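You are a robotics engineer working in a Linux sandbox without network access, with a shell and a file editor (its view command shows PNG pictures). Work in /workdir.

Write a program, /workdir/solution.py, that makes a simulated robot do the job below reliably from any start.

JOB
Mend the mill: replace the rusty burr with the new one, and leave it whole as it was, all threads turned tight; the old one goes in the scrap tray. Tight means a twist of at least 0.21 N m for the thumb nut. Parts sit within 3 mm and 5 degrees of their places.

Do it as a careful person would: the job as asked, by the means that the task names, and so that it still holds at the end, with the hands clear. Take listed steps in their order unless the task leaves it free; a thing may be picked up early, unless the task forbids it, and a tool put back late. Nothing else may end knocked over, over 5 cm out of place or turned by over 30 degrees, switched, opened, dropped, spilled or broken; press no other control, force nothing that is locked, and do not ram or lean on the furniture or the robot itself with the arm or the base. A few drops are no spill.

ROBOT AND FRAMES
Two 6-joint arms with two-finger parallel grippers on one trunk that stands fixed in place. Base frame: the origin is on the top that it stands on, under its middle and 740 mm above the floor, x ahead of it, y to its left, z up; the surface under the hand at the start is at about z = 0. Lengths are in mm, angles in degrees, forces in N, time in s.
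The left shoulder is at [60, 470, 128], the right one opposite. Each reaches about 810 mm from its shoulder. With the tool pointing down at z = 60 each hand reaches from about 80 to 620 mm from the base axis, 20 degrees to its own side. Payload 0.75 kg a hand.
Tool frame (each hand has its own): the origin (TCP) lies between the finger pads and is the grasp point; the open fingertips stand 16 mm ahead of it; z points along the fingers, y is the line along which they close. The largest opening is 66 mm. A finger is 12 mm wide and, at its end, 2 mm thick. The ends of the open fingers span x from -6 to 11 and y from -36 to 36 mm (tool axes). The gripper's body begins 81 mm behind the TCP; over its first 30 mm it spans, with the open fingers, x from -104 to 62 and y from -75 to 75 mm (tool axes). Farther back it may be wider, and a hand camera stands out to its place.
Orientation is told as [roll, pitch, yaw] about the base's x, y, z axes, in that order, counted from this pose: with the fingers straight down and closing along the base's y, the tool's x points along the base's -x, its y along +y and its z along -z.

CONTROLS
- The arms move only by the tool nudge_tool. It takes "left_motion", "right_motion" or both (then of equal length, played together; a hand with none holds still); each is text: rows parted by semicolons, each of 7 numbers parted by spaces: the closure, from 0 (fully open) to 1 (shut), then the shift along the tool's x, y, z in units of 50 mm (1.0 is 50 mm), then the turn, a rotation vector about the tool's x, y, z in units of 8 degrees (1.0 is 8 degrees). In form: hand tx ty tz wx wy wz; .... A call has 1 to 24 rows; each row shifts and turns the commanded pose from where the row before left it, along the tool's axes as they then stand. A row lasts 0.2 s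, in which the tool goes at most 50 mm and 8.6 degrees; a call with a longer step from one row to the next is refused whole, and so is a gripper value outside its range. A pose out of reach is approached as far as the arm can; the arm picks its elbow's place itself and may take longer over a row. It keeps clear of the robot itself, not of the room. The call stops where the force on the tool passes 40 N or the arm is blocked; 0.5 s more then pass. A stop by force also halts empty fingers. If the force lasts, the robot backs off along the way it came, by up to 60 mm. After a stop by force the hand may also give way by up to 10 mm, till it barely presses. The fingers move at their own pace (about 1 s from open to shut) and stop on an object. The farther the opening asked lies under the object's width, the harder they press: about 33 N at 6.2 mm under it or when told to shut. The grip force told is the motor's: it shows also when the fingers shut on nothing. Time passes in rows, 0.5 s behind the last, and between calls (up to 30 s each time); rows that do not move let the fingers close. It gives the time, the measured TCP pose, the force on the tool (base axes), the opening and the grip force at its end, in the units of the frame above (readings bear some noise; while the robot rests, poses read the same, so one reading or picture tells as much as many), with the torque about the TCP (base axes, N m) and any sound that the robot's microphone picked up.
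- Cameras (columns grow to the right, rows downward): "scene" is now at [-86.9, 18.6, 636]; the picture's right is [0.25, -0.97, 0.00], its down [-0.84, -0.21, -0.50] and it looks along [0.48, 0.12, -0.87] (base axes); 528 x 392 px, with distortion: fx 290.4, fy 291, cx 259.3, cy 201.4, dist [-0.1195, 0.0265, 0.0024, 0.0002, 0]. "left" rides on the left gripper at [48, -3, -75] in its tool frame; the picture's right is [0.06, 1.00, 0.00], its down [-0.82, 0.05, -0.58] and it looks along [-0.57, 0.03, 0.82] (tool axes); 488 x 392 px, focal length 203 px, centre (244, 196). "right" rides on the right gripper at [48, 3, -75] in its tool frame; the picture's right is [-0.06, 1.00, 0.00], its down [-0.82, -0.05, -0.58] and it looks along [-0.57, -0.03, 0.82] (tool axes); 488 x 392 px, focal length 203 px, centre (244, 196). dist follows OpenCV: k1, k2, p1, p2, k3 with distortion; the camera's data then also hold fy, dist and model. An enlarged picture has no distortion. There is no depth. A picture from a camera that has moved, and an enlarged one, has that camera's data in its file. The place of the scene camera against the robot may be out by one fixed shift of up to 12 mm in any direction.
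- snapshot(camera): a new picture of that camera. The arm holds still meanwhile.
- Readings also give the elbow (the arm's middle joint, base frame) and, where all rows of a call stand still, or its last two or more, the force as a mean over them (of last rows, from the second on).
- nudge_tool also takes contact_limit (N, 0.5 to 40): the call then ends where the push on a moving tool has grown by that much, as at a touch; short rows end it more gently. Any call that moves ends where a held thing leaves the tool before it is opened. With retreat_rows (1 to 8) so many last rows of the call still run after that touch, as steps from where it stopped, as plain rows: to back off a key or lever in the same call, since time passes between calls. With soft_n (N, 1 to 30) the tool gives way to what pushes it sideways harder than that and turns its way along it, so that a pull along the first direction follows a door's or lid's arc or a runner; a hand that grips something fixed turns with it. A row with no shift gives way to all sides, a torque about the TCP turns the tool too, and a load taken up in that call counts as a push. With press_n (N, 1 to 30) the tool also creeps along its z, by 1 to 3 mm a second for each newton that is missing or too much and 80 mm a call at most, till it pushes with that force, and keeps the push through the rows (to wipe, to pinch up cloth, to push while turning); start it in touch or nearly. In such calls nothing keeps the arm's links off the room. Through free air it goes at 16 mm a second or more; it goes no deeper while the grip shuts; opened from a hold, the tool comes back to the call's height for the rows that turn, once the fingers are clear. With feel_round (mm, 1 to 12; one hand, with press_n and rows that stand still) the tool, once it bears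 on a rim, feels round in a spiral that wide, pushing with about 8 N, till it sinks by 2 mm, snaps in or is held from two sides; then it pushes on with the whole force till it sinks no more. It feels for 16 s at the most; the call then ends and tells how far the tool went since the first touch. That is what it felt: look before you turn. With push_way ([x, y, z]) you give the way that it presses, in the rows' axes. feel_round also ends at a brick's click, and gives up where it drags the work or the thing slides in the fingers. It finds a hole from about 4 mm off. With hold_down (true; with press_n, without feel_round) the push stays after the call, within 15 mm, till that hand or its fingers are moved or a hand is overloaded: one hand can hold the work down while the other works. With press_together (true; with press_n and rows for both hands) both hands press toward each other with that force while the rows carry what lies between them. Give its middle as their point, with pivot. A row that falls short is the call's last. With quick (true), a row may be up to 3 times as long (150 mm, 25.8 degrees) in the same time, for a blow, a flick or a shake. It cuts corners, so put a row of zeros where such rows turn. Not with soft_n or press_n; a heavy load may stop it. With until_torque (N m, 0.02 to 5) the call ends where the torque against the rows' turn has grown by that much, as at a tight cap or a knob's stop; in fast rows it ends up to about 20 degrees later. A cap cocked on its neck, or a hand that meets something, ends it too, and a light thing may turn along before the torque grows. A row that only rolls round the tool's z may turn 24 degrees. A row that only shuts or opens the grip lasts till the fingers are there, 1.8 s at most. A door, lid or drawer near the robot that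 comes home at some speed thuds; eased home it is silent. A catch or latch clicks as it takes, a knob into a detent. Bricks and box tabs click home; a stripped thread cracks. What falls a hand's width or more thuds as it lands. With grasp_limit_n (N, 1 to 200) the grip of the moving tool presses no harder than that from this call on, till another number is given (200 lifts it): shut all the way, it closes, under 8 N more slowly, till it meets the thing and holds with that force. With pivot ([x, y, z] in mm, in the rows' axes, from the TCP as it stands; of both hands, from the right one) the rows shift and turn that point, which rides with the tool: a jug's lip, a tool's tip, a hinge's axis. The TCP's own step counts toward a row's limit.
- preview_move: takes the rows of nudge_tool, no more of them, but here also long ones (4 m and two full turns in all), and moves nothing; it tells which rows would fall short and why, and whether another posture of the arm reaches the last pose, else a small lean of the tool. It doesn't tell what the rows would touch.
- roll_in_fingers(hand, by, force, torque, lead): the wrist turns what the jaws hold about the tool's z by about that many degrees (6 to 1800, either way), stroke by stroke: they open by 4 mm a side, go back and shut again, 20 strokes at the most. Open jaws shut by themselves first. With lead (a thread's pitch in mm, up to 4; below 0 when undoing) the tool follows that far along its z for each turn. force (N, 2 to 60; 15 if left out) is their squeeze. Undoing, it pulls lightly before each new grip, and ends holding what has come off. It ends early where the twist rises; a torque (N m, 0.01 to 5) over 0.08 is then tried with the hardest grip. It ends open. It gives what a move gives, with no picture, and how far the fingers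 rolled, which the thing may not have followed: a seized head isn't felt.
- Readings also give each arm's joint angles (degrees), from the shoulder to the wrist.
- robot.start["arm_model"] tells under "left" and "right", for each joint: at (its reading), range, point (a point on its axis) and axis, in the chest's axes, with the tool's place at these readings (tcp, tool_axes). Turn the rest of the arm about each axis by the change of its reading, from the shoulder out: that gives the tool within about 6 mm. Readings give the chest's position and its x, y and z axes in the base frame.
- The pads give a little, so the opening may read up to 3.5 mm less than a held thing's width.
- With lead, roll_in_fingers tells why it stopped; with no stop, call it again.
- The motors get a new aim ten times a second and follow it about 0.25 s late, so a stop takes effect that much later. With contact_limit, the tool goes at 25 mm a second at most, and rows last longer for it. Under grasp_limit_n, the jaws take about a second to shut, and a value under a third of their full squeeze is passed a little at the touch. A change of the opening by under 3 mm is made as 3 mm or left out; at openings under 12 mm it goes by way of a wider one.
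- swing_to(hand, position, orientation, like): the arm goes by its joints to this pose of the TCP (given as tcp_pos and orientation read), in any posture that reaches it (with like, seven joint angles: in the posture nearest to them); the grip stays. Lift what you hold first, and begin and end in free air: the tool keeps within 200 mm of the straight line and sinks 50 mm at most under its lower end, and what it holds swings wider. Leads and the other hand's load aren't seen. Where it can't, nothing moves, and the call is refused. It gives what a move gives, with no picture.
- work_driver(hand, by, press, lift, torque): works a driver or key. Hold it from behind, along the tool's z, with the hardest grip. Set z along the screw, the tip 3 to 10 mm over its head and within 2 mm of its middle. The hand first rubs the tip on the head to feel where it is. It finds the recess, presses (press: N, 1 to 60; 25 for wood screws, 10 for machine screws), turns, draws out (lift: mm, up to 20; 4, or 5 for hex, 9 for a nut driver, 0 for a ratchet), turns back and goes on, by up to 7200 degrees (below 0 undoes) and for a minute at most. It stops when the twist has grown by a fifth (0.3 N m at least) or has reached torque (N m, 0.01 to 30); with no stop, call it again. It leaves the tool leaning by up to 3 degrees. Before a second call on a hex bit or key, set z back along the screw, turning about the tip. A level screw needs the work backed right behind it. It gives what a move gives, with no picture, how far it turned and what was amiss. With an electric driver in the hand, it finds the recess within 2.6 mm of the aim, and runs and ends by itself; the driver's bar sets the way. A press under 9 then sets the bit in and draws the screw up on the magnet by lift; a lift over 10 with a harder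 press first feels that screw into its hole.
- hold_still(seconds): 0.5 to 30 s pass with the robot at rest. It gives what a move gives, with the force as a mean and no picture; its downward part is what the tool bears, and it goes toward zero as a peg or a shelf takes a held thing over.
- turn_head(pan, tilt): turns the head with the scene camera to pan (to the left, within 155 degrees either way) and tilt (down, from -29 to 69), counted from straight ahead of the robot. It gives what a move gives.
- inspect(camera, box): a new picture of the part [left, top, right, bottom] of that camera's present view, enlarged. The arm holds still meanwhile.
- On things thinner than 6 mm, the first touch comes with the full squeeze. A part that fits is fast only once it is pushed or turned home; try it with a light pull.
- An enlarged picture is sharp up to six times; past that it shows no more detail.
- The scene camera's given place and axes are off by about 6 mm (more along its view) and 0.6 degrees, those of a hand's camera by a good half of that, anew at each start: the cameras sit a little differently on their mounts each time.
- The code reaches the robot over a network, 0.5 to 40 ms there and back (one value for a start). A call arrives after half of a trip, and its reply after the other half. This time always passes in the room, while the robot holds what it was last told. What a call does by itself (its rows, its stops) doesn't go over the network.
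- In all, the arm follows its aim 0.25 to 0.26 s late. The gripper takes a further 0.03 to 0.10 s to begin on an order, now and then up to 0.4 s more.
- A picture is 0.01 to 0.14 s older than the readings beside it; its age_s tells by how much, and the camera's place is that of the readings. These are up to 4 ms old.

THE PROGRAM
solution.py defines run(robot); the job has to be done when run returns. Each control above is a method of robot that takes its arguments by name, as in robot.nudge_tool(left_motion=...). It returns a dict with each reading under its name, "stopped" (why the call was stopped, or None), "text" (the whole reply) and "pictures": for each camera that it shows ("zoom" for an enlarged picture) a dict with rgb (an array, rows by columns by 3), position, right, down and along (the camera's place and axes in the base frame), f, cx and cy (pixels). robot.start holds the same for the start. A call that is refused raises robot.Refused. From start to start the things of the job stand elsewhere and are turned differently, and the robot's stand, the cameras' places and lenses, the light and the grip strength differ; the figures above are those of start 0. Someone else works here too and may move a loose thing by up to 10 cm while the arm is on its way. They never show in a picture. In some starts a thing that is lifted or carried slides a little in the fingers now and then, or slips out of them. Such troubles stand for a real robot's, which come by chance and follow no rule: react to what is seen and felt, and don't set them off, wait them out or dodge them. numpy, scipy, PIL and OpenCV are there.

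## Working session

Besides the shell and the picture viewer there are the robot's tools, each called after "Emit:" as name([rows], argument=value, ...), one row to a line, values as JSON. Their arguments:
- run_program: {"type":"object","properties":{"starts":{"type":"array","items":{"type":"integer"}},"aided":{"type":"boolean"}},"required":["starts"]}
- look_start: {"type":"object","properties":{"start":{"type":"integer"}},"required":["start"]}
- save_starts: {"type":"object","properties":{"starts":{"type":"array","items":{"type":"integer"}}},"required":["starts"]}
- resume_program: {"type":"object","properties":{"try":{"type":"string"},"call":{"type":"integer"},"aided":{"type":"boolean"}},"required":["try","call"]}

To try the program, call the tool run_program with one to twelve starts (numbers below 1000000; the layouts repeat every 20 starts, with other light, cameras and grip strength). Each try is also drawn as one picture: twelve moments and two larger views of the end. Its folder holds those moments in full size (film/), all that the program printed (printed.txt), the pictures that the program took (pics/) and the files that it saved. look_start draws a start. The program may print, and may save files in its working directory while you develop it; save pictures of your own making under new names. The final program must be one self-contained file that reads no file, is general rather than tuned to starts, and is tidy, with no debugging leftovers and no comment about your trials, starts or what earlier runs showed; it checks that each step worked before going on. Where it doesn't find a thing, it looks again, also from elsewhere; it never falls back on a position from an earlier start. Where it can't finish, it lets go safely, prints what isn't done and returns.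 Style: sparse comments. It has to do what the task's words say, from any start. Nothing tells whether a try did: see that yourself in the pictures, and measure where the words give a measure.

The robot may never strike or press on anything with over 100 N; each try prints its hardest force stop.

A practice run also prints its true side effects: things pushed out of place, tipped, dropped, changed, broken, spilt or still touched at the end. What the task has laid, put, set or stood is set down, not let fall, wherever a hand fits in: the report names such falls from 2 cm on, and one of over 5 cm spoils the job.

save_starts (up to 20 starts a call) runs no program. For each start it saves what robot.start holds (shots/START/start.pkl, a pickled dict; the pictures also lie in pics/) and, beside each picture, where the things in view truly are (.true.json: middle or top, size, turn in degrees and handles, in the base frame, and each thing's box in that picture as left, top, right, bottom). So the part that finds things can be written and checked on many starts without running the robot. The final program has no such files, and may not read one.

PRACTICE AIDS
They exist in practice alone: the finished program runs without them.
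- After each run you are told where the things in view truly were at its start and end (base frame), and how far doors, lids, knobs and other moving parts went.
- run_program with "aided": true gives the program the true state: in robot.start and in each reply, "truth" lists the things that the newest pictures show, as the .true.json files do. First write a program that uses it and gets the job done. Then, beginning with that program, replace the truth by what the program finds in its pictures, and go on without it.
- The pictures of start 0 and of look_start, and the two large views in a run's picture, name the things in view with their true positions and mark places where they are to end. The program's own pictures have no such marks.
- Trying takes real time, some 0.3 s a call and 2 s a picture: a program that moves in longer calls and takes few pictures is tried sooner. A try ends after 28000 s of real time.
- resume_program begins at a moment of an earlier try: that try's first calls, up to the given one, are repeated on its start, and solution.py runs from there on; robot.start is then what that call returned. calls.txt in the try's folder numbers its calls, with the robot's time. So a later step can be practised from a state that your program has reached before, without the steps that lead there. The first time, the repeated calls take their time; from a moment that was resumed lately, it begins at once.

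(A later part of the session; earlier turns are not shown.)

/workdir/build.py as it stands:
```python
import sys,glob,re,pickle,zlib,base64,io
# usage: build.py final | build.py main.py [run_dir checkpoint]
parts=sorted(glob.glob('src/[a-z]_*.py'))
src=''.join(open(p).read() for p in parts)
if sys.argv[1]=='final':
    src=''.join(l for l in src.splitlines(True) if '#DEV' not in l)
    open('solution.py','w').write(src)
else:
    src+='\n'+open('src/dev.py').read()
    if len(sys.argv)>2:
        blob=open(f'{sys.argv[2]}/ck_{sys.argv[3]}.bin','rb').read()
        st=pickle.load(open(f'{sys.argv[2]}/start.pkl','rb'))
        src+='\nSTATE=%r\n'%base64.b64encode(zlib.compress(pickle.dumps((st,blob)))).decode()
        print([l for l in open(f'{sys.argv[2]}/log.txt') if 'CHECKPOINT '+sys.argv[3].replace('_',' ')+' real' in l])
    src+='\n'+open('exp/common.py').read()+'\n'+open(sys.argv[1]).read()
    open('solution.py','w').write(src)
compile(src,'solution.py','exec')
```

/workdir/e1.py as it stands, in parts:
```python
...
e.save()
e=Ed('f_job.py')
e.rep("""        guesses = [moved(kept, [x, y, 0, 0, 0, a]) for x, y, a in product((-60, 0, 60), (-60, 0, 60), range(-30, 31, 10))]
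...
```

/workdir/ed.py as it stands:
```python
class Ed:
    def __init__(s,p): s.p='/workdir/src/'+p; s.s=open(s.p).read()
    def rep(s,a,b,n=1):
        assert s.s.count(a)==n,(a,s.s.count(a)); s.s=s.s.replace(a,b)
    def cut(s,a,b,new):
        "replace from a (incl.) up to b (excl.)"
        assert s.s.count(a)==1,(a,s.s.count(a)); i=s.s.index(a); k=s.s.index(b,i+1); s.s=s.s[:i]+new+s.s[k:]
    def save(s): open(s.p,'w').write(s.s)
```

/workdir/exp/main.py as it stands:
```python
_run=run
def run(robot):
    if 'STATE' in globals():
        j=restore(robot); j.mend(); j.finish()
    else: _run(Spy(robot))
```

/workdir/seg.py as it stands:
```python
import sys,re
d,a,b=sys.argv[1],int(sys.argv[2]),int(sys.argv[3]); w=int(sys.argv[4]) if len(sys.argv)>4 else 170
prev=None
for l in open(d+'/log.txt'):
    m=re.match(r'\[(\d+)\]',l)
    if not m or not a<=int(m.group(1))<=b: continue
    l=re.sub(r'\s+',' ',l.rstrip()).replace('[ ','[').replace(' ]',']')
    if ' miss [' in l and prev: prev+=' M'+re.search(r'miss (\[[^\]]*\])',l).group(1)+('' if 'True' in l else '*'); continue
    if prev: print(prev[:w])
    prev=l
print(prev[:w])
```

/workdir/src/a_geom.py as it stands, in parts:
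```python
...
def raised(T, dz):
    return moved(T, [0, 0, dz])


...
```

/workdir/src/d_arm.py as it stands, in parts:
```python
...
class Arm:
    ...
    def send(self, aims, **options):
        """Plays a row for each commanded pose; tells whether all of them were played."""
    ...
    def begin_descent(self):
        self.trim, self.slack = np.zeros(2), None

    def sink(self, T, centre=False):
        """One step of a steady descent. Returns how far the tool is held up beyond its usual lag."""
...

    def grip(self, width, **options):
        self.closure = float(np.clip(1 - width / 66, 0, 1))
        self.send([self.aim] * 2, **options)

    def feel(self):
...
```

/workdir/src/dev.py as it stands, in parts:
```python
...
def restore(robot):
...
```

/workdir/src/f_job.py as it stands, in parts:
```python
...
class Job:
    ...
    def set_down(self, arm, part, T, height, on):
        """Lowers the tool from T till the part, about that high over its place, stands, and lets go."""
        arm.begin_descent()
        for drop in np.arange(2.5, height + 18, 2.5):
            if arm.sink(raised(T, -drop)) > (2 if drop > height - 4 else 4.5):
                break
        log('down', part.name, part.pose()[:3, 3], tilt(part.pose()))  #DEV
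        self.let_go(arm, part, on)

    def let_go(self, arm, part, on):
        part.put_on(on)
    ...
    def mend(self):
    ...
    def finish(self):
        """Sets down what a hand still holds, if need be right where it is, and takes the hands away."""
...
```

Emit:
run_program(starts=[2010,2011,2012,2013,2014,2015,2016,2017,2018,2019])

```text
start 2010: the program ran to its end; ended at 882 s after 563 calls; force stops 0; side effects: none; picture: runs/077_start2010/film.png
truly, at the start (base frame, mm): coffee mill middle [180.0, 54.0, 99.0], turned -61.0 degrees; new burr middle [306.0, 307.0, 23.0], turned -23.0 degrees; ring burr middle [180.0, 54.0, 110.0], turned -61.0 degrees; bean hopper middle [180.0, 54.0, 145.0], turned -61.0 degrees; mill crank middle [200.0, 17.0, 196.0], turned -61.0 degrees; thumb nut middle [180.0, 54.0, 196.0], turned -61.0 degrees; rusty burr middle [180.0, 54.0, 111.0], turned -61.0 degrees; mill scrap top [331.0, -135.0, 4.0], turned -88.0 degrees; scrap tray middle [331.0, -135.0, 12.0], turned -88.0 degrees; spare part board middle [297.0, 264.0, 5.0], turned -85.0 degrees; coffee mill leaflet middle [549.0, 47.0, 133.0], turned -78.0 degrees
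truly, at the end (base frame, mm): coffee mill middle [180.0, 54.0, 99.0], turned -61.0 degrees; new burr middle [180.0, 54.0, 111.0], turned -82.0 degrees; ring burr middle [180.0, 54.0, 110.0], turned -52.0 degrees; bean hopper middle [180.0, 54.0, 145.0], turned -60.0 degrees; mill crank middle [200.0, 17.0, 196.0], turned -62.0 degrees; thumb nut middle [180.0, 54.0, 196.0], turned 162.0 degrees; rusty burr middle [332.0, -128.0, 18.0], turned -70.0 degrees; mill scrap top [331.0, -135.0, 4.0], turned -88.0 degrees; small yellow t-shirt middle [348.0, -511.0, 32.0], its own corners (two of the hem, then the upper outer ends) [[269.0, -515.0, 1.0], [341.0, -507.0, 1.0], [397.0, -609.0, 1.0], [293.0, -434.0, 1.0]], the middle of its top edge [432.0, -533.0, 5.0], 21% lying open; spare part board middle [297.0, 265.0, 5.0], turned -84.0 degrees; scrap tray middle [331.0, -135.0, 12.0], turned -88.0 degrees
the left arm fell short
The mill is mended.

start 2011: the program ran to its end; ended at 1007 s after 651 calls; force stops 0; side effects: none; picture: runs/077_start2011/film.png
truly, at the start (base frame, mm): coffee mill middle [237.0, -22.0, 99.0], turned -74.0 degrees; new burr middle [320.0, 131.0, 23.0], turned 164.0 degrees; ring burr middle [237.0, -22.0, 110.0], turned -74.0 degrees; bean hopper middle [237.0, -22.0, 145.0], turned -74.0 degrees; mill crank middle [249.0, -63.0, 196.0], turned -74.0 degrees; thumb nut middle [237.0, -22.0, 196.0], turned -74.0 degrees; rusty burr middle [237.0, -22.0, 111.0], turned -74.0 degrees; mill scrap top [309.0, -221.0, 4.0], turned -94.0 degrees; scrap tray middle [309.0, -221.0, 12.0], turned -94.0 degrees; spare part board middle [295.0, 170.0, 5.0], turned -90.0 degrees
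truly, at the end (base frame, mm): coffee mill middle [236.0, -21.0, 99.0], turned -75.0 degrees; new burr middle [237.0, -22.0, 111.0], turned 138.0 degrees; ring burr middle [236.0, -22.0, 110.0], turned -73.0 degrees; bean hopper middle [237.0, -22.0, 145.0], turned -82.0 degrees; mill crank middle [247.0, -62.0, 196.0], turned -76.0 degrees; thumb nut middle [236.0, -21.0, 196.0], turned 139.0 degrees; rusty burr middle [308.0, -219.0, 18.0], turned -147.0 degrees; mill scrap top [309.0, -220.0, 4.0], turned -94.0 degrees; small yellow t-shirt middle [348.0, -611.0, 32.0], its own corners (two of the hem, then the upper outer ends) [[269.0, -615.0, 1.0], [341.0, -607.0, 1.0], [397.0, -709.0, 1.0], [294.0, -534.0, 1.0]], the middle of its top edge [432.0, -633.0, 5.0], 21% lying open; scrap tray middle [309.0, -220.0, 12.0], turned -94.0 degrees; spare part board middle [295.0, 170.0, 5.0], turned -90.0 degrees
a part has left the right hand
The mill is mended.

start 2012: the program ran to its end; ended at 821 s after 557 calls; force stops 0; side effects: none; picture: runs/077_start2012/film.png
truly, at the start (base frame, mm): coffee mill middle [276.0, -26.0, 99.0], turned -92.0 degrees; new burr middle [341.0, 278.0, 20.0], turned 133.0 degrees; ring burr middle [276.0, -26.0, 110.0], turned -92.0 degrees; bean hopper middle [276.0, -26.0, 145.0], turned -92.0 degrees; mill crank middle [274.0, -69.0, 196.0], turned -92.0 degrees; thumb nut middle [276.0, -26.0, 196.0], turned -92.0 degrees; rusty burr middle [276.0, -26.0, 111.0], turned -92.0 degrees; mill scrap top [323.0, -183.0, 4.0], turned -91.0 degrees; scrap tray middle [323.0, -183.0, 12.0], turned -91.0 degrees; spare part board middle [302.0, 232.0, 5.0], turned -103.0 degrees; coffee mill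 leaflet middle [542.0, -29.0, 133.0], turned -76.0 degrees
truly, at the end (base frame, mm): coffee mill middle [276.0, -26.0, 99.0], turned -92.0 degrees; new burr middle [276.0, -26.0, 111.0], turned -24.0 degrees; ring burr middle [276.0, -26.0, 110.0], turned -50.0 degrees; bean hopper middle [277.0, -26.0, 145.0], turned -90.0 degrees; mill crank middle [274.0, -69.0, 196.0], turned -92.0 degrees; thumb nut middle [276.0, -26.0, 196.0], turned 160.0 degrees; rusty burr middle [320.0, -182.0, 18.0], turned -126.0 degrees; mill scrap top [323.0, -183.0, 4.0], turned -91.0 degrees; small yellow t-shirt middle [348.0, -561.0, 32.0], its own corners (two of the hem, then the upper outer ends) [[269.0, -565.0, 1.0], [341.0, -557.0, 1.0], [397.0, -659.0, 1.0], [293.0, -484.0, 1.0]], the middle of its top edge [432.0, -584.0, 5.0], 21% lying open; spare part board middle [302.0, 231.0, 5.0], turned -103.0 degrees; scrap tray middle [323.0, -183.0, 12.0], turned -91.0 degrees
The mill is mended.

start 2013: the program ran to its end; ended at 853 s after 577 calls; force stops 0; side effects: none; picture: runs/077_start2013/film.png
truly, at the start (base frame, mm): coffee mill middle [238.0, 91.0, 99.0], turned -99.0 degrees; new burr middle [341.0, 355.0, 23.0], turned 172.0 degrees; ring burr middle [238.0, 91.0, 110.0], turned -99.0 degrees; bean hopper middle [238.0, 91.0, 145.0], turned -99.0 degrees; mill crank middle [232.0, 49.0, 196.0], turned -99.0 degrees; thumb nut middle [238.0, 91.0, 196.0], turned -99.0 degrees; rusty burr middle [238.0, 91.0, 111.0], turned -99.0 degrees; mill scrap top [301.0, -83.0, 4.0], turned -82.0 degrees; small yellow t-shirt middle [348.0, -461.0, 32.0], its own corners (two of the hem, then the upper outer ends) [[269.0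, -465.0, 1.0], [341.0, -457.0, 1.0], [397.0, -559.0, 1.0], [293.0, -384.0, 1.0]], the middle of its top edge [432.0, -484.0, 5.0], 21% lying open; coffee mill leaflet middle [543.0, 171.0, 133.0], turned -88.0 degrees; spare part board middle [298.0, 325.0, 5.0], turned -90.0 degrees; scrap tray middle [301.0, -83.0, 12.0], turned -82.0 degrees
truly, at the end (base frame, mm): coffee mill middle [238.0, 91.0, 99.0], turned -99.0 degrees; new burr middle [238.0, 91.0, 111.0], turned 113.0 degrees; ring burr middle [238.0, 91.0, 110.0], turned -103.0 degrees; bean hopper middle [237.0, 92.0, 145.0], turned -121.0 degrees; mill crank middle [231.0, 50.0, 196.0], turned -99.0 degrees; thumb nut middle [238.0, 91.0, 196.0], turned 124.0 degrees; rusty burr middle [300.0, -82.0, 18.0], turned -18.0 degrees; mill scrap top [302.0, -83.0, 4.0], turned -82.0 degrees; small yellow t-shirt middle [348.0, -461.0, 32.0], its own corners (two of the hem, then the upper outer ends) [[269.0, -465.0, 1.0], [341.0, -457.0, 1.0], [397.0, -559.0, 1.0], [293.0, -384.0, 1.0]], the middle of its top edge [432.0, -484.0, 5.0], 21% lying open; spare part board middle [298.0, 325.0, 5.0], turned -90.0 degrees
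a part has left the left hand
the hopper is not where it was
The mill is mended.

start 2014: the program ran to its end; ended at 906 s after 590 calls; force stops 0; side effects: none; picture: runs/077_start2014/film.png
truly, at the start (base frame, mm): coffee mill middle [204.0, -19.0, 99.0], turned -122.0 degrees; new burr middle [258.0, 172.0, 23.0], turned 141.0 degrees; ring burr middle [204.0, -19.0, 110.0], turned -122.0 degrees; bean hopper middle [204.0, -19.0, 145.0], turned -122.0 degrees; mill crank middle [182.0, -55.0, 196.0], turned -122.0 degrees; thumb nut middle [204.0, -19.0, 196.0], turned -122.0 degrees; rusty burr middle [204.0, -19.0, 111.0], turned -122.0 degrees; mill scrap top [279.0, -213.0, 4.0], turned -83.0 degrees; scrap tray middle [279.0, -213.0, 12.0], turned -83.0 degrees; coffee mill leaflet middle [516.0, -20.0, 133.0], turned -70.0 degrees; spare part board middle [260.0, 197.0, 5.0], turned -114.0 degrees
truly, at the end (base frame, mm): coffee mill middle [204.0, -20.0, 99.0], turned -122.0 degrees; new burr middle [204.0, -20.0, 111.0], turned 97.0 degrees; ring burr middle [204.0, -20.0, 110.0], turned -128.0 degrees; bean hopper middle [204.0, -20.0, 145.0], turned -123.0 degrees; mill crank middle [182.0, -56.0, 196.0], turned -123.0 degrees; thumb nut middle [204.0, -20.0, 196.0], turned 128.0 degrees; rusty burr middle [279.0, -212.0, 18.0], turned -167.0 degrees; mill scrap top [279.0, -212.0, 4.0], turned -83.0 degrees; small yellow t-shirt middle [298.0, -611.0, 32.0], its own corners (two of the hem, then the upper outer ends) [[219.0, -615.0, 1.0], [291.0, -607.0, 1.0], [347.0, -709.0, 1.0], [243.0, -534.0, 1.0]], the middle of its top edge [382.0, -634.0, 5.0], 21% lying open; scrap tray middle [279.0, -212.0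, 12.0], turned -83.0 degrees; spare part board middle [260.0, 197.0, 5.0], turned -114.0 degrees
The mill is mended.

start 2015: the program ran to its end; ended at 990 s after 743 calls; force stops 0; side effects: none; picture: runs/077_start2015/film.png
truly, at the start (base frame, mm): coffee mill middle [276.0, 156.0, 99.0], turned -70.0 degrees; new burr middle [203.0, 357.0, 23.0], turned -63.0 degrees; ring burr middle [276.0, 156.0, 110.0], turned -70.0 degrees; bean hopper middle [276.0, 156.0, 145.0], turned -70.0 degrees; mill crank middle [291.0, 116.0, 196.0], turned -70.0 degrees; thumb nut middle [276.0, 156.0, 196.0], turned -70.0 degrees; rusty burr middle [276.0, 156.0, 111.0], turned -70.0 degrees; mill scrap top [317.0, -27.0, 4.0], turned -83.0 degrees; small yellow t-shirt middle [298.0, -461.0, 32.0], its own corners (two of the hem, then the upper outer ends) [[219.0, -465.0, 1.0], [291.0, -457.0, 1.0], [347.0, -559.0, 1.0], [243.0, -384.0, 1.0]], the middle of its top edge [382.0, -484.0, 5.0], 21% lying open; spare part board middle [246.0, 327.0, 5.0], turned -74.0 degrees; coffee mill leaflet middle [526.0, 78.0, 133.0], turned -80.0 degrees
truly, at the end (base frame, mm): coffee mill middle [276.0, 155.0, 99.0], turned -70.0 degrees; new burr middle [277.0, 155.0, 111.0], turned 138.0 degrees; ring burr middle [277.0, 156.0, 110.0], turned -74.0 degrees; bean hopper middle [278.0, 155.0, 145.0], turned -71.0 degrees; mill crank middle [291.0, 116.0, 196.0], turned -71.0 degrees; thumb nut middle [277.0, 155.0, 196.0], turned 102.0 degrees; rusty burr middle [315.0, -29.0, 18.0], turned -1.0 degrees; mill scrap top [317.0, -27.0, 4.0], turned -83.0 degrees; small yellow t-shirt middle [298.0, -461.0, 32.0], its own corners (two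 of the hem, then the upper outer ends) [[219.0, -465.0, 1.0], [291.0, -457.0, 1.0], [347.0, -559.0, 1.0], [243.0, -384.0, 1.0]], the middle of its top edge [382.0, -484.0, 5.0], 21% lying open; spare part board middle [246.0, 327.0, 5.0], turned -74.0 degrees
a part has left the left hand
The mill is mended.

start 2016: the program ran to its end; ended at 894 s after 631 calls; force stops 0; side effects: none; picture: runs/077_start2016/film.png
truly, at the start (base frame, mm): coffee mill middle [261.0, 48.0, 99.0], turned -61.0 degrees; new burr middle [289.0, 247.0, 23.0], turned -39.0 degrees; ring burr middle [261.0, 48.0, 110.0], turned -61.0 degrees; bean hopper middle [261.0, 48.0, 145.0], turned -61.0 degrees; mill crank middle [282.0, 11.0, 196.0], turned -61.0 degrees; thumb nut middle [261.0, 48.0, 196.0], turned -61.0 degrees; rusty burr middle [261.0, 48.0, 111.0], turned -61.0 degrees; mill scrap top [291.0, -178.0, 4.0], turned -101.0 degrees; scrap tray middle [291.0, -178.0, 12.0], turned -101.0 degrees; spare part board middle [249.0, 237.0, 5.0], turned -73.0 degrees; coffee mill leaflet middle [536.0, -27.0, 133.0], turned -74.0 degrees
truly, at the end (base frame, mm): coffee mill middle [261.0, 48.0, 99.0], turned -61.0 degrees; new burr middle [261.0, 48.0, 111.0], turned -49.0 degrees; ring burr middle [260.0, 48.0, 110.0], turned -57.0 degrees; bean hopper middle [259.0, 47.0, 145.0], turned -174.0 degrees; mill crank middle [281.0, 11.0, 196.0], turned -61.0 degrees; thumb nut middle [261.0, 48.0, 196.0], turned -161.0 degrees; rusty burr middle [292.0, -176.0, 18.0], turned -141.0 degrees; mill scrap top [292.0, -177.0, 4.0], turned -101.0 degrees; small yellow t-shirt middle [298.0, -561.0, 32.0], its own corners (two of the hem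, then the upper outer ends) [[219.0, -565.0, 1.0], [291.0, -557.0, 1.0], [347.0, -659.0, 1.0], [243.0, -484.0, 1.0]], the middle of its top edge [382.0, -583.0, 5.0], 21% lying open; spare part board middle [249.0, 237.0, 5.0], turned -73.0 degrees; scrap tray middle [292.0, -177.0, 12.0], turned -101.0 degrees
the hopper is not where it was
The mill is mended.

start 2017: the program ran to its end; ended at 890 s after 607 calls; force stops 0; side effects: none; picture: runs/077_start2017/film.png
truly, at the start (base frame, mm): coffee mill middle [205.0, 53.0, 99.0], turned -35.0 degrees; new burr middle [350.0, 289.0, 20.0], turned -120.0 degrees; ring burr middle [205.0, 53.0, 110.0], turned -35.0 degrees; bean hopper middle [205.0, 53.0, 145.0], turned -35.0 degrees; mill crank middle [240.0, 29.0, 196.0], turned -35.0 degrees; thumb nut middle [205.0, 53.0, 196.0], turned -35.0 degrees; rusty burr middle [205.0, 53.0, 111.0], turned -35.0 degrees; mill scrap top [313.0, -138.0, 4.0], turned -75.0 degrees; scrap tray middle [313.0, -138.0, 12.0], turned -75.0 degrees; spare part board middle [294.0, 270.0, 5.0], turned -90.0 degrees; coffee mill leaflet middle [536.0, -17.0, 133.0], turned -99.0 degrees
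truly, at the end (base frame, mm): coffee mill middle [205.0, 53.0, 99.0], turned -36.0 degrees; new burr middle [205.0, 53.0, 111.0], turned 175.0 degrees; ring burr middle [205.0, 53.0, 110.0], turned -37.0 degrees; bean hopper middle [206.0, 53.0, 145.0], turned -34.0 degrees; mill crank middle [239.0, 28.0, 196.0], turned -36.0 degrees; thumb nut middle [205.0, 53.0, 196.0], turned -169.0 degrees; rusty burr middle [312.0, -140.0, 18.0], turned -93.0 degrees; mill scrap top [314.0, -141.0, 4.0], turned -74.0 degrees; small yellow t-shirt middle [348.0, -511.0, 32.0], its own corners (two of the hem, then the upper outer ends) [[269.0, -515.0, 1.0], [341.0, -507.0, 1.0], [397.0, -609.0, 1.0], [293.0, -434.0, 1.0]], the middle of its top edge [432.0, -533.0, 5.0], 21% lying open; spare part board middle [294.0, 270.0, 5.0], turned -90.0 degrees; scrap tray middle [314.0, -141.0, 12.0], turned -74.0 degrees
The mill is mended.

start 2018: the program ran to its end; ended at 929 s after 619 calls; force stops 1, the hardest at 53 N; side effects: none; picture: runs/077_start2018/film.png
truly, at the start (base frame, mm): coffee mill middle [203.0, 62.0, 99.0], turned -50.0 degrees; new burr middle [324.0, 316.0, 23.0], turned -146.0 degrees; ring burr middle [203.0, 62.0, 110.0], turned -50.0 degrees; bean hopper middle [203.0, 62.0, 145.0], turned -50.0 degrees; mill crank middle [230.0, 30.0, 196.0], turned -50.0 degrees; thumb nut middle [203.0, 62.0, 196.0], turned -50.0 degrees; rusty burr middle [203.0, 62.0, 111.0], turned -50.0 degrees; mill scrap top [332.0, -134.0, 4.0], turned -66.0 degrees; scrap tray middle [332.0, -134.0, 12.0], turned -66.0 degrees; spare part board middle [297.0, 276.0, 5.0], turned -85.0 degrees; coffee mill leaflet middle [595.0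, 26.0, 133.0], turned -92.0 degrees
truly, at the end (base frame, mm): coffee mill middle [202.0, 62.0, 99.0], turned -50.0 degrees; new burr middle [202.0, 62.0, 111.0], turned 166.0 degrees; ring burr middle [201.0, 62.0, 110.0], turned -50.0 degrees; bean hopper middle [203.0, 62.0, 145.0], turned -49.0 degrees; mill crank middle [229.0, 30.0, 196.0], turned -50.0 degrees; thumb nut middle [202.0, 62.0, 196.0], turned 82.0 degrees; rusty burr middle [330.0, -133.0, 18.0], turned -107.0 degrees; mill scrap top [332.0, -133.0, 4.0], turned -67.0 degrees; small yellow t-shirt middle [348.0, -511.0, 32.0], its own corners (two of the hem, then the upper outer ends) [[269.0, -515.0, 1.0], [341.0, -507.0, 1.0], [397.0, -609.0, 1.0], [293.0, -434.0, 1.0]], the middle of its top edge [432.0, -533.0, 5.0], 21% lying open; spare part board middle [297.0, 276.0, 5.0], turned -85.0 degrees; scrap tray middle [332.0, -133.0, 12.0], turned -67.0 degrees
the thumb nut does not come off
a part has left the left hand
the crank is not where it was
The mill is mended.

start 2019: the program ran to its end; ended at 838 s after 563 calls; force stops 0; side effects: none; picture: runs/077_start2019/film.png
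truly, at the start (base frame, mm): coffee mill middle [296.0, 18.0, 99.0], turned -102.0 degrees; new burr middle [304.0, 273.0, 20.0], turned -163.0 degrees; ring burr middle [296.0, 18.0, 110.0], turned -102.0 degrees; bean hopper middle [296.0, 18.0, 145.0], turned -102.0 degrees; mill crank middle [287.0, -23.0, 196.0], turned -102.0 degrees; thumb nut middle [296.0, 18.0, 196.0], turned -102.0 degrees; rusty burr middle [296.0, 18.0, 111.0], turned -102.0 degrees; mill scrap top [336.0, -166.0, 4.0], turned -91.0 degrees; spare part board middle [301.0, 213.0, 5.0], turned -71.0 degrees; scrap tray middle [336.0, -166.0, 12.0], turned -91.0 degrees; coffee mill leaflet middle [535.0, -73.0, 133.0], turned -96.0 degrees
truly, at the end (base frame, mm): coffee mill middle [296.0, 18.0, 99.0], turned -102.0 degrees; new burr middle [296.0, 18.0, 111.0], turned 26.0 degrees; ring burr middle [295.0, 18.0, 110.0], turned -103.0 degrees; bean hopper middle [294.0, 18.0, 145.0], turned -105.0 degrees; mill crank middle [287.0, -23.0, 196.0], turned -103.0 degrees; thumb nut middle [296.0, 18.0, 196.0], turned 144.0 degrees; rusty burr middle [336.0, -164.0, 18.0], turned -177.0 degrees; mill scrap top [336.0, -166.0, 4.0], turned -91.0 degrees; small yellow t-shirt middle [348.0, -561.0, 32.0], its own corners (two of the hem, then the upper outer ends) [[269.0, -565.0, 1.0], [341.0, -557.0, 1.0], [397.0, -659.0, 1.0], [293.0, -484.0, 1.0]], the middle of its top edge [432.0, -583.0, 5.0], 21% lying open; spare part board middle [301.0, 213.0, 5.0], turned -71.0 degrees; scrap tray middle [336.0, -166.0, 12.0], turned -91.0 degrees
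the thumb nut is not where it was
The mill is mended.
```

```bash
cd /workdir; cmp solution.py final_v2.py && echo same; ls runs/077_start2018 runs/077_start2018/film; cat runs/077_start2018/printed.txt; grep -v "nudge_tool$\|snapshot$\|inspect$" runs/077_start2018/calls.txt | head -20; ls runs/077_start2018/pics | wc -l
```

```text
same
runs/077_start2018:
calls.txt
film
film.png
pics
printed.txt
solution.py

runs/077_start2018/film:
00_0s.png
01_26s.png
02_73s.png
03_110s.png
04_181s.png
05_233s.png
06_392s.png
07_530s.png
08_659s.png
09_701s.png
10_871s.png
11_929s.png
the thumb nut does not come off
a part has left the left hand
the crank is not where it was
The mill is mended.
136 224.4 s swing_to
604 908.9 s hold_still
605 909.9 s hold_still
607 911.7 s hold_still
608 912.7 s hold_still
610 914.5 s hold_still
611 915.5 s hold_still
306
```

View /workdir/runs/077_start2018/film.png

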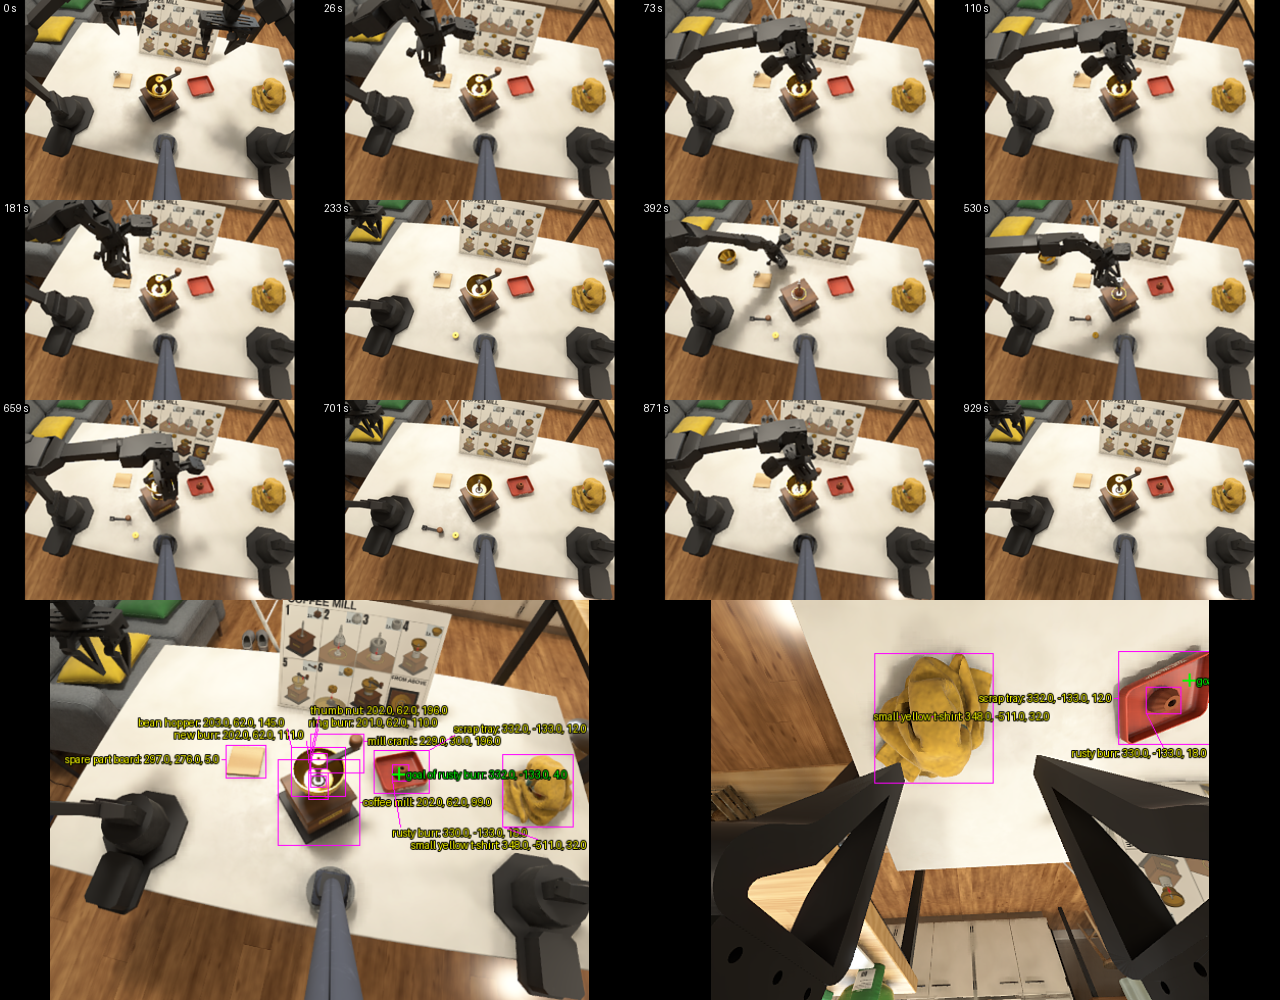

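```bash
cd /workdir && python3 build.py exp/main.py
```

```text
(no output)
```

Emit:
run_program(starts=[2018,2010], aided=true)

```text
start 2018: the program ran to its end; ended at 880 s after 590 calls; force stops 1, the hardest at 48 N; side effects: none; picture: runs/078_start2018/film.png
truly, at the start (base frame, mm): coffee mill middle [203.0, 62.0, 99.0], turned -50.0 degrees; new burr middle [324.0, 316.0, 23.0], turned -146.0 degrees; ring burr middle [203.0, 62.0, 110.0], turned -50.0 degrees; bean hopper middle [203.0, 62.0, 145.0], turned -50.0 degrees; mill crank middle [230.0, 30.0, 196.0], turned -50.0 degrees; thumb nut middle [203.0, 62.0, 196.0], turned -50.0 degrees; rusty burr middle [203.0, 62.0, 111.0], turned -50.0 degrees; mill scrap top [332.0, -134.0, 4.0], turned -66.0 degrees; scrap tray middle [332.0, -134.0, 12.0], turned -66.0 degrees; spare part board middle [297.0, 276.0, 5.0], turned -85.0 degrees; coffee mill leaflet middle [595.0, 26.0, 133.0], turned -92.0 degrees
truly, at the end (base frame, mm): coffee mill middle [203.0, 62.0, 99.0], turned -50.0 degrees; new burr middle [203.0, 62.0, 111.0], turned 165.0 degrees; ring burr middle [202.0, 62.0, 110.0], turned -49.0 degrees; bean hopper middle [202.0, 62.0, 145.0], turned -46.0 degrees; mill crank middle [229.0, 30.0, 196.0], turned -51.0 degrees; thumb nut middle [203.0, 62.0, 196.0], turned 61.0 degrees; rusty burr middle [333.0, -137.0, 18.0], turned -104.0 degrees; mill scrap top [336.0, -137.0, 4.0], turned -66.0 degrees; small yellow t-shirt middle [348.0, -511.0, 32.0], its own corners (two of the hem, then the upper outer ends) [[269.0, -515.0, 1.0], [341.0, -507.0, 1.0], [397.0, -609.0, 1.0], [293.0, -434.0, 1.0]], the middle of its top edge [432.0, -533.0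, 5.0], 21% lying open; spare part board middle [297.0, 276.0, 5.0], turned -85.0 degrees; scrap tray middle [336.0, -137.0, 12.0], turned -66.0 degrees
The mill is mended.

start 2010: the program ran to its end; ended at 862 s after 573 calls; force stops 0; side effects: none; picture: runs/078_start2010/film.png
truly, at the start (base frame, mm): coffee mill middle [180.0, 54.0, 99.0], turned -61.0 degrees; new burr middle [306.0, 307.0, 23.0], turned -23.0 degrees; ring burr middle [180.0, 54.0, 110.0], turned -61.0 degrees; bean hopper middle [180.0, 54.0, 145.0], turned -61.0 degrees; mill crank middle [200.0, 17.0, 196.0], turned -61.0 degrees; thumb nut middle [180.0, 54.0, 196.0], turned -61.0 degrees; rusty burr middle [180.0, 54.0, 111.0], turned -61.0 degrees; mill scrap top [331.0, -135.0, 4.0], turned -88.0 degrees; scrap tray middle [331.0, -135.0, 12.0], turned -88.0 degrees; spare part board middle [297.0, 264.0, 5.0], turned -85.0 degrees; coffee mill leaflet middle [549.0, 47.0, 133.0], turned -78.0 degrees
truly, at the end (base frame, mm): coffee mill middle [180.0, 54.0, 99.0], turned -61.0 degrees; new burr middle [180.0, 54.0, 111.0], turned -81.0 degrees; ring burr middle [179.0, 55.0, 110.0], turned -59.0 degrees; bean hopper middle [179.0, 53.0, 145.0], turned -58.0 degrees; mill crank middle [200.0, 17.0, 196.0], turned -62.0 degrees; thumb nut middle [180.0, 54.0, 196.0], turned 117.0 degrees; rusty burr middle [332.0, -135.0, 18.0], turned -70.0 degrees; mill scrap top [331.0, -135.0, 4.0], turned -88.0 degrees; small yellow t-shirt middle [348.0, -511.0, 32.0], its own corners (two of the hem, then the upper outer ends) [[269.0, -515.0, 1.0], [341.0, -507.0, 1.0], [397.0, -609.0, 1.0], [293.0, -434.0, 1.0]], the middle of its top edge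 [432.0, -533.0, 5.0], 21% lying open; spare part board middle [297.0, 265.0, 5.0], turned -84.0 degrees; scrap tray middle [331.0, -135.0, 12.0], turned -88.0 degrees
The mill is mended.
```

```bash
cd /workdir && cp final_v2.py solution.py; grep -h -m3 "passed its limit\|out of reach, appro" runs/078_start20*/log.txt | cut -c1-330
```

```text
[144]    . l 222.30 [ 86.49 257.41  15.89] [  3.3   3.5 -85. ] F [-0.8  1.  -0.2] tw -0.04 w 34.20 0.00 stops so far: 1, the hardest at 48 N stopped in row 1 (left hand): the force on the tool passed its limit at 48 N (the readings are from after the stop); the commanded pose is now the measured one
```

```bash
cd /workdir && python3 seg.py runs/078_start2018 128 150 190 | cut -c1-190
```

```text
[128] . l 203.90 [204.77 53.61 198.71] [3.4 1.7 -52.7] F [0.8 -2.2 -4.7] tw 0.03 w 19.50 33.00 M[0.02 0.67 -2.5 0.19 0.05 0.09]*
[129] . l 205.00 [204.97 52.75 204.52] [3.4 1.5 -52.6] F [-0.5 0.5 -4.2] tw 0.01 w 19.50 33.20 M[0.23 -0.2 -0.69 0.04 -0.07 0.14]*
[130] . l 205.90 [205.28 52.47 208.85] [3.3 1.4 -52.6] F [-0.6 1.2 -4.6] tw -0.02 w 19.50 32.90 M[0.54 -0.48 -0.36 -0.11 -0.06 0.1]*
[131] . l 206.90 [204.37 53.28 212.76] [3.2 1.6 -52.9] F [-0.7 1.5 -5.8] tw -0.02 w 19.50 33.60 M[-0.37 0.33 -0.45 -0.02 0.13 -0.24]*
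[132] . l 207.80 [204.77 54.01 216.19] [3.5 1.6 -52.4] F [-2.6 7.7 -4.7] tw -0.01 w 19.50 32.20 M[0.02 1.06 -1.02 0.18 -0.08 0.21]*
[132] CHECKPOINT step132 real 235
[133] . l 213.20 [77.02 259.96 51.87] [2.4 2.2 -84.1] F [-0.1 -0.5 1.9] tw -0.02 w 19.50 32.90
[134] . l 214.10 [76.98 259.66 45.85] [2.4 2.2 -84.1] F [0.1 -0.9 3.3] tw -0.05 w 19.50 33.20 M[-1.57 2.74 1.55 -0.28 -0.29 0.33]
[136] held crank 0.80 [-0.08 -0.09 -0.21 0.7 -0.85 0.07] at [3.4 -0.09 14.1]
[137] . l 215.90 [80.76 257.26 24.8] [2.7 3.4 -84.8] F [-0.9 -1.3 3.1] tw 0.04 w 19.50 33.30 M[2.22 0.48 -0.24 -0.01 -0.09 -0.21]
[138] . l 216.80 [79.18 257.38 24.48] [2.7 3.6 -84.3] F [-0.5 4.4 -2.1] tw 0.03 w 19.50 33.10 M[0.65 0.6 -0.56 0.21 -0.03 0.29]
[139] . l 217.70 [78.55 256.51 22.76] [2.3 3.3 -84.6] F [-0.6 -0.1 3.5] tw 0.02 w 19.50 33.10 M[0.01 -0.27 0.22 -0.15 0.28 0.04]*
[140] . l 218.70 [78.61 256.52 20.86] [2.3 3.3 -84.9] F [0.4 -0.6 3.5] tw 0.05 w 19.50 33.20 M[0.07 -0.27 0.82 -0.16 0.25 -0.24]*
[141] . l 219.60 [79.25 256.91 16.95] [2.3 3.3 -84.9] F [-0.3 -0.8 3.7] tw -0.04 w 19.50 33.30 M[0.72 0.12 -0.59 -0.15 0.21 -0.2]*
[142] . l 220.50 [79.54 256.48 15.56] [2.2 3.3 -84.9] F [-1.2 3.3 12.9] tw 0.02 w 19.50 32.80 M[1. -0.3 0.52 -0.17 0.28 -0.18]*
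[143] . l 221.50 [79.54 256.48 15.56] [2.2 3.3 -84.9] F [-0.5 8.1 27.7] tw 0.05 w 19.50 32.50 M[1. -0.3 3.02 -0.17 0.28 -0.19]*
[143] down crank [78.87 260.05 1.51] 0.33
[144] . l 222.30 [86.49 257.41 15.89] [3.3 3.5 -85.] F [-0.8 1. -0.2] tw -0.04 w 34.20 0.00 stops so far: 1, the hardest at 48 N stopped in row 1 (left hand): the force on the tool passed it
[145] . l 224.30 [84.91 257.82 57.36] [2.9 3.3 -85.4] F [0.8 -1.1 -5.7] tw 0.06 w 38.10 0.00 stops so far: 1, the hardest at 48 N M[-0.63 0.56 -3.52 -0.33 0.67 -0.81]
[145] TRUTH crank [85.0, 224.0, 18.0] -81.00 0 mill [203.0, 62.0, 99.0]
[145] CHECKPOINT step145 real 256
[146] . l 228.50 [155.59 43.75 229.44] [2.4 3.3 -82.3] F [-2.1 9.2 -3.9] tw -0.05 w 23.00 0.10 stops so far: 1, the hardest at 48 N M[2.28 -0.86 -2.97 0.6 0.46 -0.03]
[148] NOTE 17 sight all 0.82 mil 0.91 sha 0.70 hop 0.80 [202.7 56.13 0.75] [0.03 -0.09 -50.32] hopper [1. 0.2 118.2 0.1 -0.9 -0.]
[149] . l 230.70 [153.38 44.85 195.5] [3.6 2.2 -82.8] F [2. -11. 1.5] tw 0.00 w 23.00 0.00 stops so far: 1, the hardest at 48 N M[0. 0.17 -2.47 0.29 -0.21 -0.1]
```

```bash
cd /workdir && cat > t38.py <<'E'
import glob,re,numpy as np
rows=[]
for f in sorted(glob.glob('runs/05[5-8]*/log.txt')+glob.glob('runs/078*/log.txt')):
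    F=[]
    for l in open(f):
        m=re.match(r'\[(\d+)\]    \. (\w) [\d.]+ \[([^\]]*)\] \[[^\]]*\] F \[([^\]]*)\]',l)
        if m:
            p=np.array(m[3].split(),float); F.append((np.array(m[4].split(),float)[2],np.hypot(p[0]-60,abs(p[1])-470)))
        m=re.match(r'\[(\d+)\] (down|seated) (\w+)',l)
        if m and len(F)>5: rows.append((m[2],m[3],F[-1][1],[x[0] for x in F[-5:]]))
for kind in ('down','seated'):
    R=[r for r in rows if r[0]==kind]; last=np.array([r[3][-1] for r in R])
    print(kind,len(R),np.percentile(last,[5,25,50,75,95,100]).round(1))
    for r in sorted(R,key=lambda r:-r[3][-1])[:8]: print('  ',r[1],round(r[2]),r[3])
R=[r for r in rows if r[0]=='down']; free=np.array([r[3][0] for r in R]); print('free',np.percentile(free,[0,5,50,95,100]))
for lo,hi in ((0,250),(250,320),(320,420),(420,700)):
    S=[r for r in R if lo<r[2]<=hi]; print(lo,hi,len(S),np.median([r[3] for r in S],0) if S else '')
E
python3 t38.py
```

```text
down 120 [ 2.5  8.  12.3 17.2 27.4 30.7]
   crank 213 [np.float64(2.7), np.float64(3.6), np.float64(4.4), np.float64(15.5), np.float64(30.7)]
   crank 219 [np.float64(3.5), np.float64(2.6), np.float64(4.5), np.float64(19.7), np.float64(30.6)]
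   crank 201 [np.float64(3.9), np.float64(2.3), np.float64(5.8), np.float64(13.0), np.float64(29.9)]
   crank 245 [np.float64(3.6), np.float64(3.9), np.float64(3.1), np.float64(13.4), np.float64(28.8)]
   crank 228 [np.float64(3.3), np.float64(2.6), np.float64(5.2), np.float64(18.4), np.float64(28.5)]
   crank 214 [np.float64(3.5), np.float64(3.5), np.float64(3.7), np.float64(12.9), np.float64(27.7)]
   crank 232 [np.float64(3.1), np.float64(3.9), np.float64(5.3), np.float64(11.0), np.float64(27.4)]
   crank 239 [np.float64(2.3), np.float64(2.7), np.float64(5.3), np.float64(10.9), np.float64(27.2)]
seated 114 [-0.7  4.2  7.4 10.4 13.5 15. ]
   new 382 [np.float64(3.1), np.float64(3.5), np.float64(3.1), np.float64(5.2), np.float64(15.0)]
   crank 403 [np.float64(4.0), np.float64(4.1), np.float64(4.7), np.float64(4.7), np.float64(14.0)]
   thumb 511 [np.float64(3.8), np.float64(2.5), np.float64(4.7), np.float64(11.3), np.float64(13.9)]
   thumb 441 [np.float64(-2.3), np.float64(2.2), np.float64(3.7), np.float64(12.3), np.float64(13.7)]
   crank 488 [np.float64(3.7), np.float64(-4.0), np.float64(0.1), np.float64(10.3), np.float64(13.6)]
   thumb 401 [np.float64(3.2), np.float64(3.7), np.float64(1.7), np.float64(7.4), np.float64(13.6)]
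   hopper 390 [np.float64(2.8), np.float64(1.6), np.float64(3.6), np.float64(5.2), np.float64(13.5)]
   new 499 [np.float64(5.5), np.float64(4.3), np.float64(5.2), np.float64(10.2), np.float64(13.4)]
free [-4.4   -0.805  2.2    3.5    4.1  ]
0 250 26 [ 3.1   2.75  3.6  10.2  22.4 ]
250 320 19 [ 2.2  2.9  2.6  8.  16.5]
320 420 59 [ 1.9  2.1  2.1  5.3 10.9]
420 700 16 [1.15 1.   1.   2.4  4.75]
```

```bash
cd /workdir && d=runs/077_start2010; grep -n -B4 -A1 "swing_to" $d/calls.txt | cut -c1-60; ls $d/pics | awk -F_ '{print $1}' | tr '\n' ' ' | cut -c1-10; ls $d/film; grep "CHECKP\|down \|seated" runs/078_start2010/log.txt | cut -c1-60 | head -50 | tr '\n' ';'
```

```text
222-222 399.9 s nudge_tool
223-223 401.7 s nudge_tool
224-224 403.0 s nudge_tool
225-225 407.1 s nudge_tool
226:226 408.1 s swing_to
227-227 410.9 s nudge_tool
000 000 00
00_0s.png
01_26s.png
02_60s.png
03_84s.png
04_121s.png
05_177s.png
06_275s.png
07_418s.png
08_572s.png
09_670s.png
10_790s.png
11_882s.png
[0] CHECKPOINT step0 real 0;[6] CHECKPOINT step6 real 12;[88] CHECKPOINT step88 real 176;[96] CHECKPOINT step96 real 187;[107] down thumb nut [130.69 265.23  -0.12] 0.24;[109] CHECKPOINT step109 real 218;[128] CHECKPOINT step128 real 242;[138] down crank [ 32.38 243.94   1.3 ] 0.17;[140] CHECKPOINT step140 real 263;[159] CHECKPOINT step159 real 289;[173] down hopper [401.44 488.87  -2.03] 0.59;[175] CHECKPOINT step175 real 369;[196] CHECKPOINT step196 real 405;[208] down ring burr [445.77 339.2   -0.96] 0.34;[210] CHECKPOINT step210 real 501;[231] CHECKPOINT step231 real 536;[243] down rusty burr [ 327.73 -132.43    3.02] 0.29;[245] CHECKPOINT step245 real 558;[259] CHECKPOINT step259 real 574;[298] seated new burr [-0.43 -0.71 97.3  -0.54  0.15  2.79];[303] CHECKPOINT step303 real 646;[312] CHECKPOINT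 step312 real 660;[344] seated ring burr [-0.03 -1.83 92.55 -0.8  -0.31  0.05];[349] CHECKPOINT step349 real 719;[359] CHECKPOINT step359 real 732;[390] seated hopper [ -0.83  -1.6  117.01  -0.86   0.52   1.;[395] CHECKPOINT step395 real 793;[402] CHECKPOINT step402 real 803;[423] seated crank [  0.62  -0.72 178.59  -0.83  -0.17   0.0;[428] CHECKPOINT step428 real 844;[436] CHECKPOINT step436 real 854;[451] seated thumb nut [   0.06   -0.07  194.53    0.03   -1;[456] CHECKPOINT step456 real 886;[566] CHECKPOINT step566 real 1129;[566] CHECKPOINT step566 real 1129;[571] CHECKPOINT step571 real 1141;
```

```bash
cd /workdir && cat > /tmp/e.py <<'E'
from ed import Ed
e=Ed('f_job.py')
e.rep("""        arm.begin_descent()
        for drop in np.arange(2.5, height + 18, 2.5):
            if arm.sink(raised(T, -drop)) > (2 if drop > height - 4 else 4.5):
                break
""","""        arm.begin_descent()
        drag = np.inf
        for drop in np.arange(2.5, height + 18, 2.5):
            lag, push = (2, 5) if drop > height - 4 else (4.5, 12)
            if arm.sink(raised(T, -drop)) > lag or arm.force[2] > drag + push:
                break
            drag = min(drag, max(arm.force[2], 4))
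""")
e.save()
e=Ed('d_arm.py')
e.rep("""    def grip(self, width, **options):
        self.closure = float(np.clip(1 - width / 66, 0, 1))
        self.send([self.aim] * 2, **options)
""","""    def grip(self, width):
        self.closure = float(np.clip(1 - width / 66, 0, 1))
        if not self.send([self.aim] * 2):
            self.adrift = True
""")
e.save()
E
python3 /tmp/e.py; grep -n "\.grip(" src/f_job.py | cut -c1-110; cat > exp/part.py <<'E'
def run(robot):
    j=restore(robot); _step=Job.step
    def step(s):
        return s.old.on is not s.tray and _step(s)
    Job.step=step
    j.mend(); j.finish()
E
python3 build.py exp/part.py runs/078_start2018 step132
```

```text
592:        arm.grip(0)
688:        arm.grip(part.opening)
873:        arm.grip(0)
887:        arm.grip(40)
905:        arm.grip(self.nut.opening)
1027:                arm.grip(max(arm.width, min(arm.width + 14, part.opening)))
1061:        arm.grip(min(arm.width + 14, 66))
['[132] CHECKPOINT step132 real 235\n']
```

Emit:
resume_program(try="078_start2018", call=132, aided=true)

```text
start 2018: the program ran to its end; ended at 447 s after 141 calls; force stops 0; side effects: none; picture: runs/079_start2018/film.png
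truly, at the start (base frame, mm): coffee mill middle [203.0, 62.0, 99.0], turned -50.0 degrees; new burr middle [324.0, 316.0, 23.0], turned -146.0 degrees; ring burr middle [203.0, 62.0, 110.0], turned -50.0 degrees; bean hopper middle [203.0, 62.0, 145.0], turned -50.0 degrees; mill crank middle [230.0, 30.0, 196.0], turned -50.0 degrees; thumb nut middle [203.0, 62.0, 196.0], turned -50.0 degrees; rusty burr middle [203.0, 62.0, 111.0], turned -50.0 degrees; mill scrap top [332.0, -134.0, 4.0], turned -66.0 degrees; scrap tray middle [332.0, -134.0, 12.0], turned -66.0 degrees; spare part board middle [297.0, 276.0, 5.0], turned -85.0 degrees; coffee mill leaflet middle [595.0, 26.0, 133.0], turned -92.0 degrees
truly, at the end (base frame, mm): coffee mill middle [203.0, 62.0, 99.0], turned -50.0 degrees; new burr middle [324.0, 316.0, 23.0], turned -146.0 degrees; ring burr middle [416.0, 196.0, 17.0], turned -19.0 degrees; bean hopper middle [398.0, 511.0, 26.0], turned 24.0 degrees; mill crank middle [85.0, 224.0, 18.0], turned -81.0 degrees; thumb nut middle [24.0, 135.0, 8.0], turned -45.0 degrees; rusty burr middle [330.0, -129.0, 18.0], turned -106.0 degrees; mill scrap top [330.0, -129.0, 4.0], turned -67.0 degrees; small yellow t-shirt middle [348.0, -511.0, 32.0], its own corners (two of the hem, then the upper outer ends) [[269.0, -515.0, 1.0], [341.0, -507.0, 1.0], [397.0, -609.0, 1.0], [293.0, -434.0, 1.0]], the middle of its top edge [432.0, -533.0, 5.0], 21% lying open; spare part board middle [297.0, 276.0, 5.0], turned -85.0 degrees; scrap tray middle [330.0, -129.0, 12.0], turned -67.0 degrees
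Not done: the new burr is not in its place; the ring burr is not in its place; the hopper is not in its place; the crank is not in its place; the thumb nut is not in its place; the thumb nut is not tight
```

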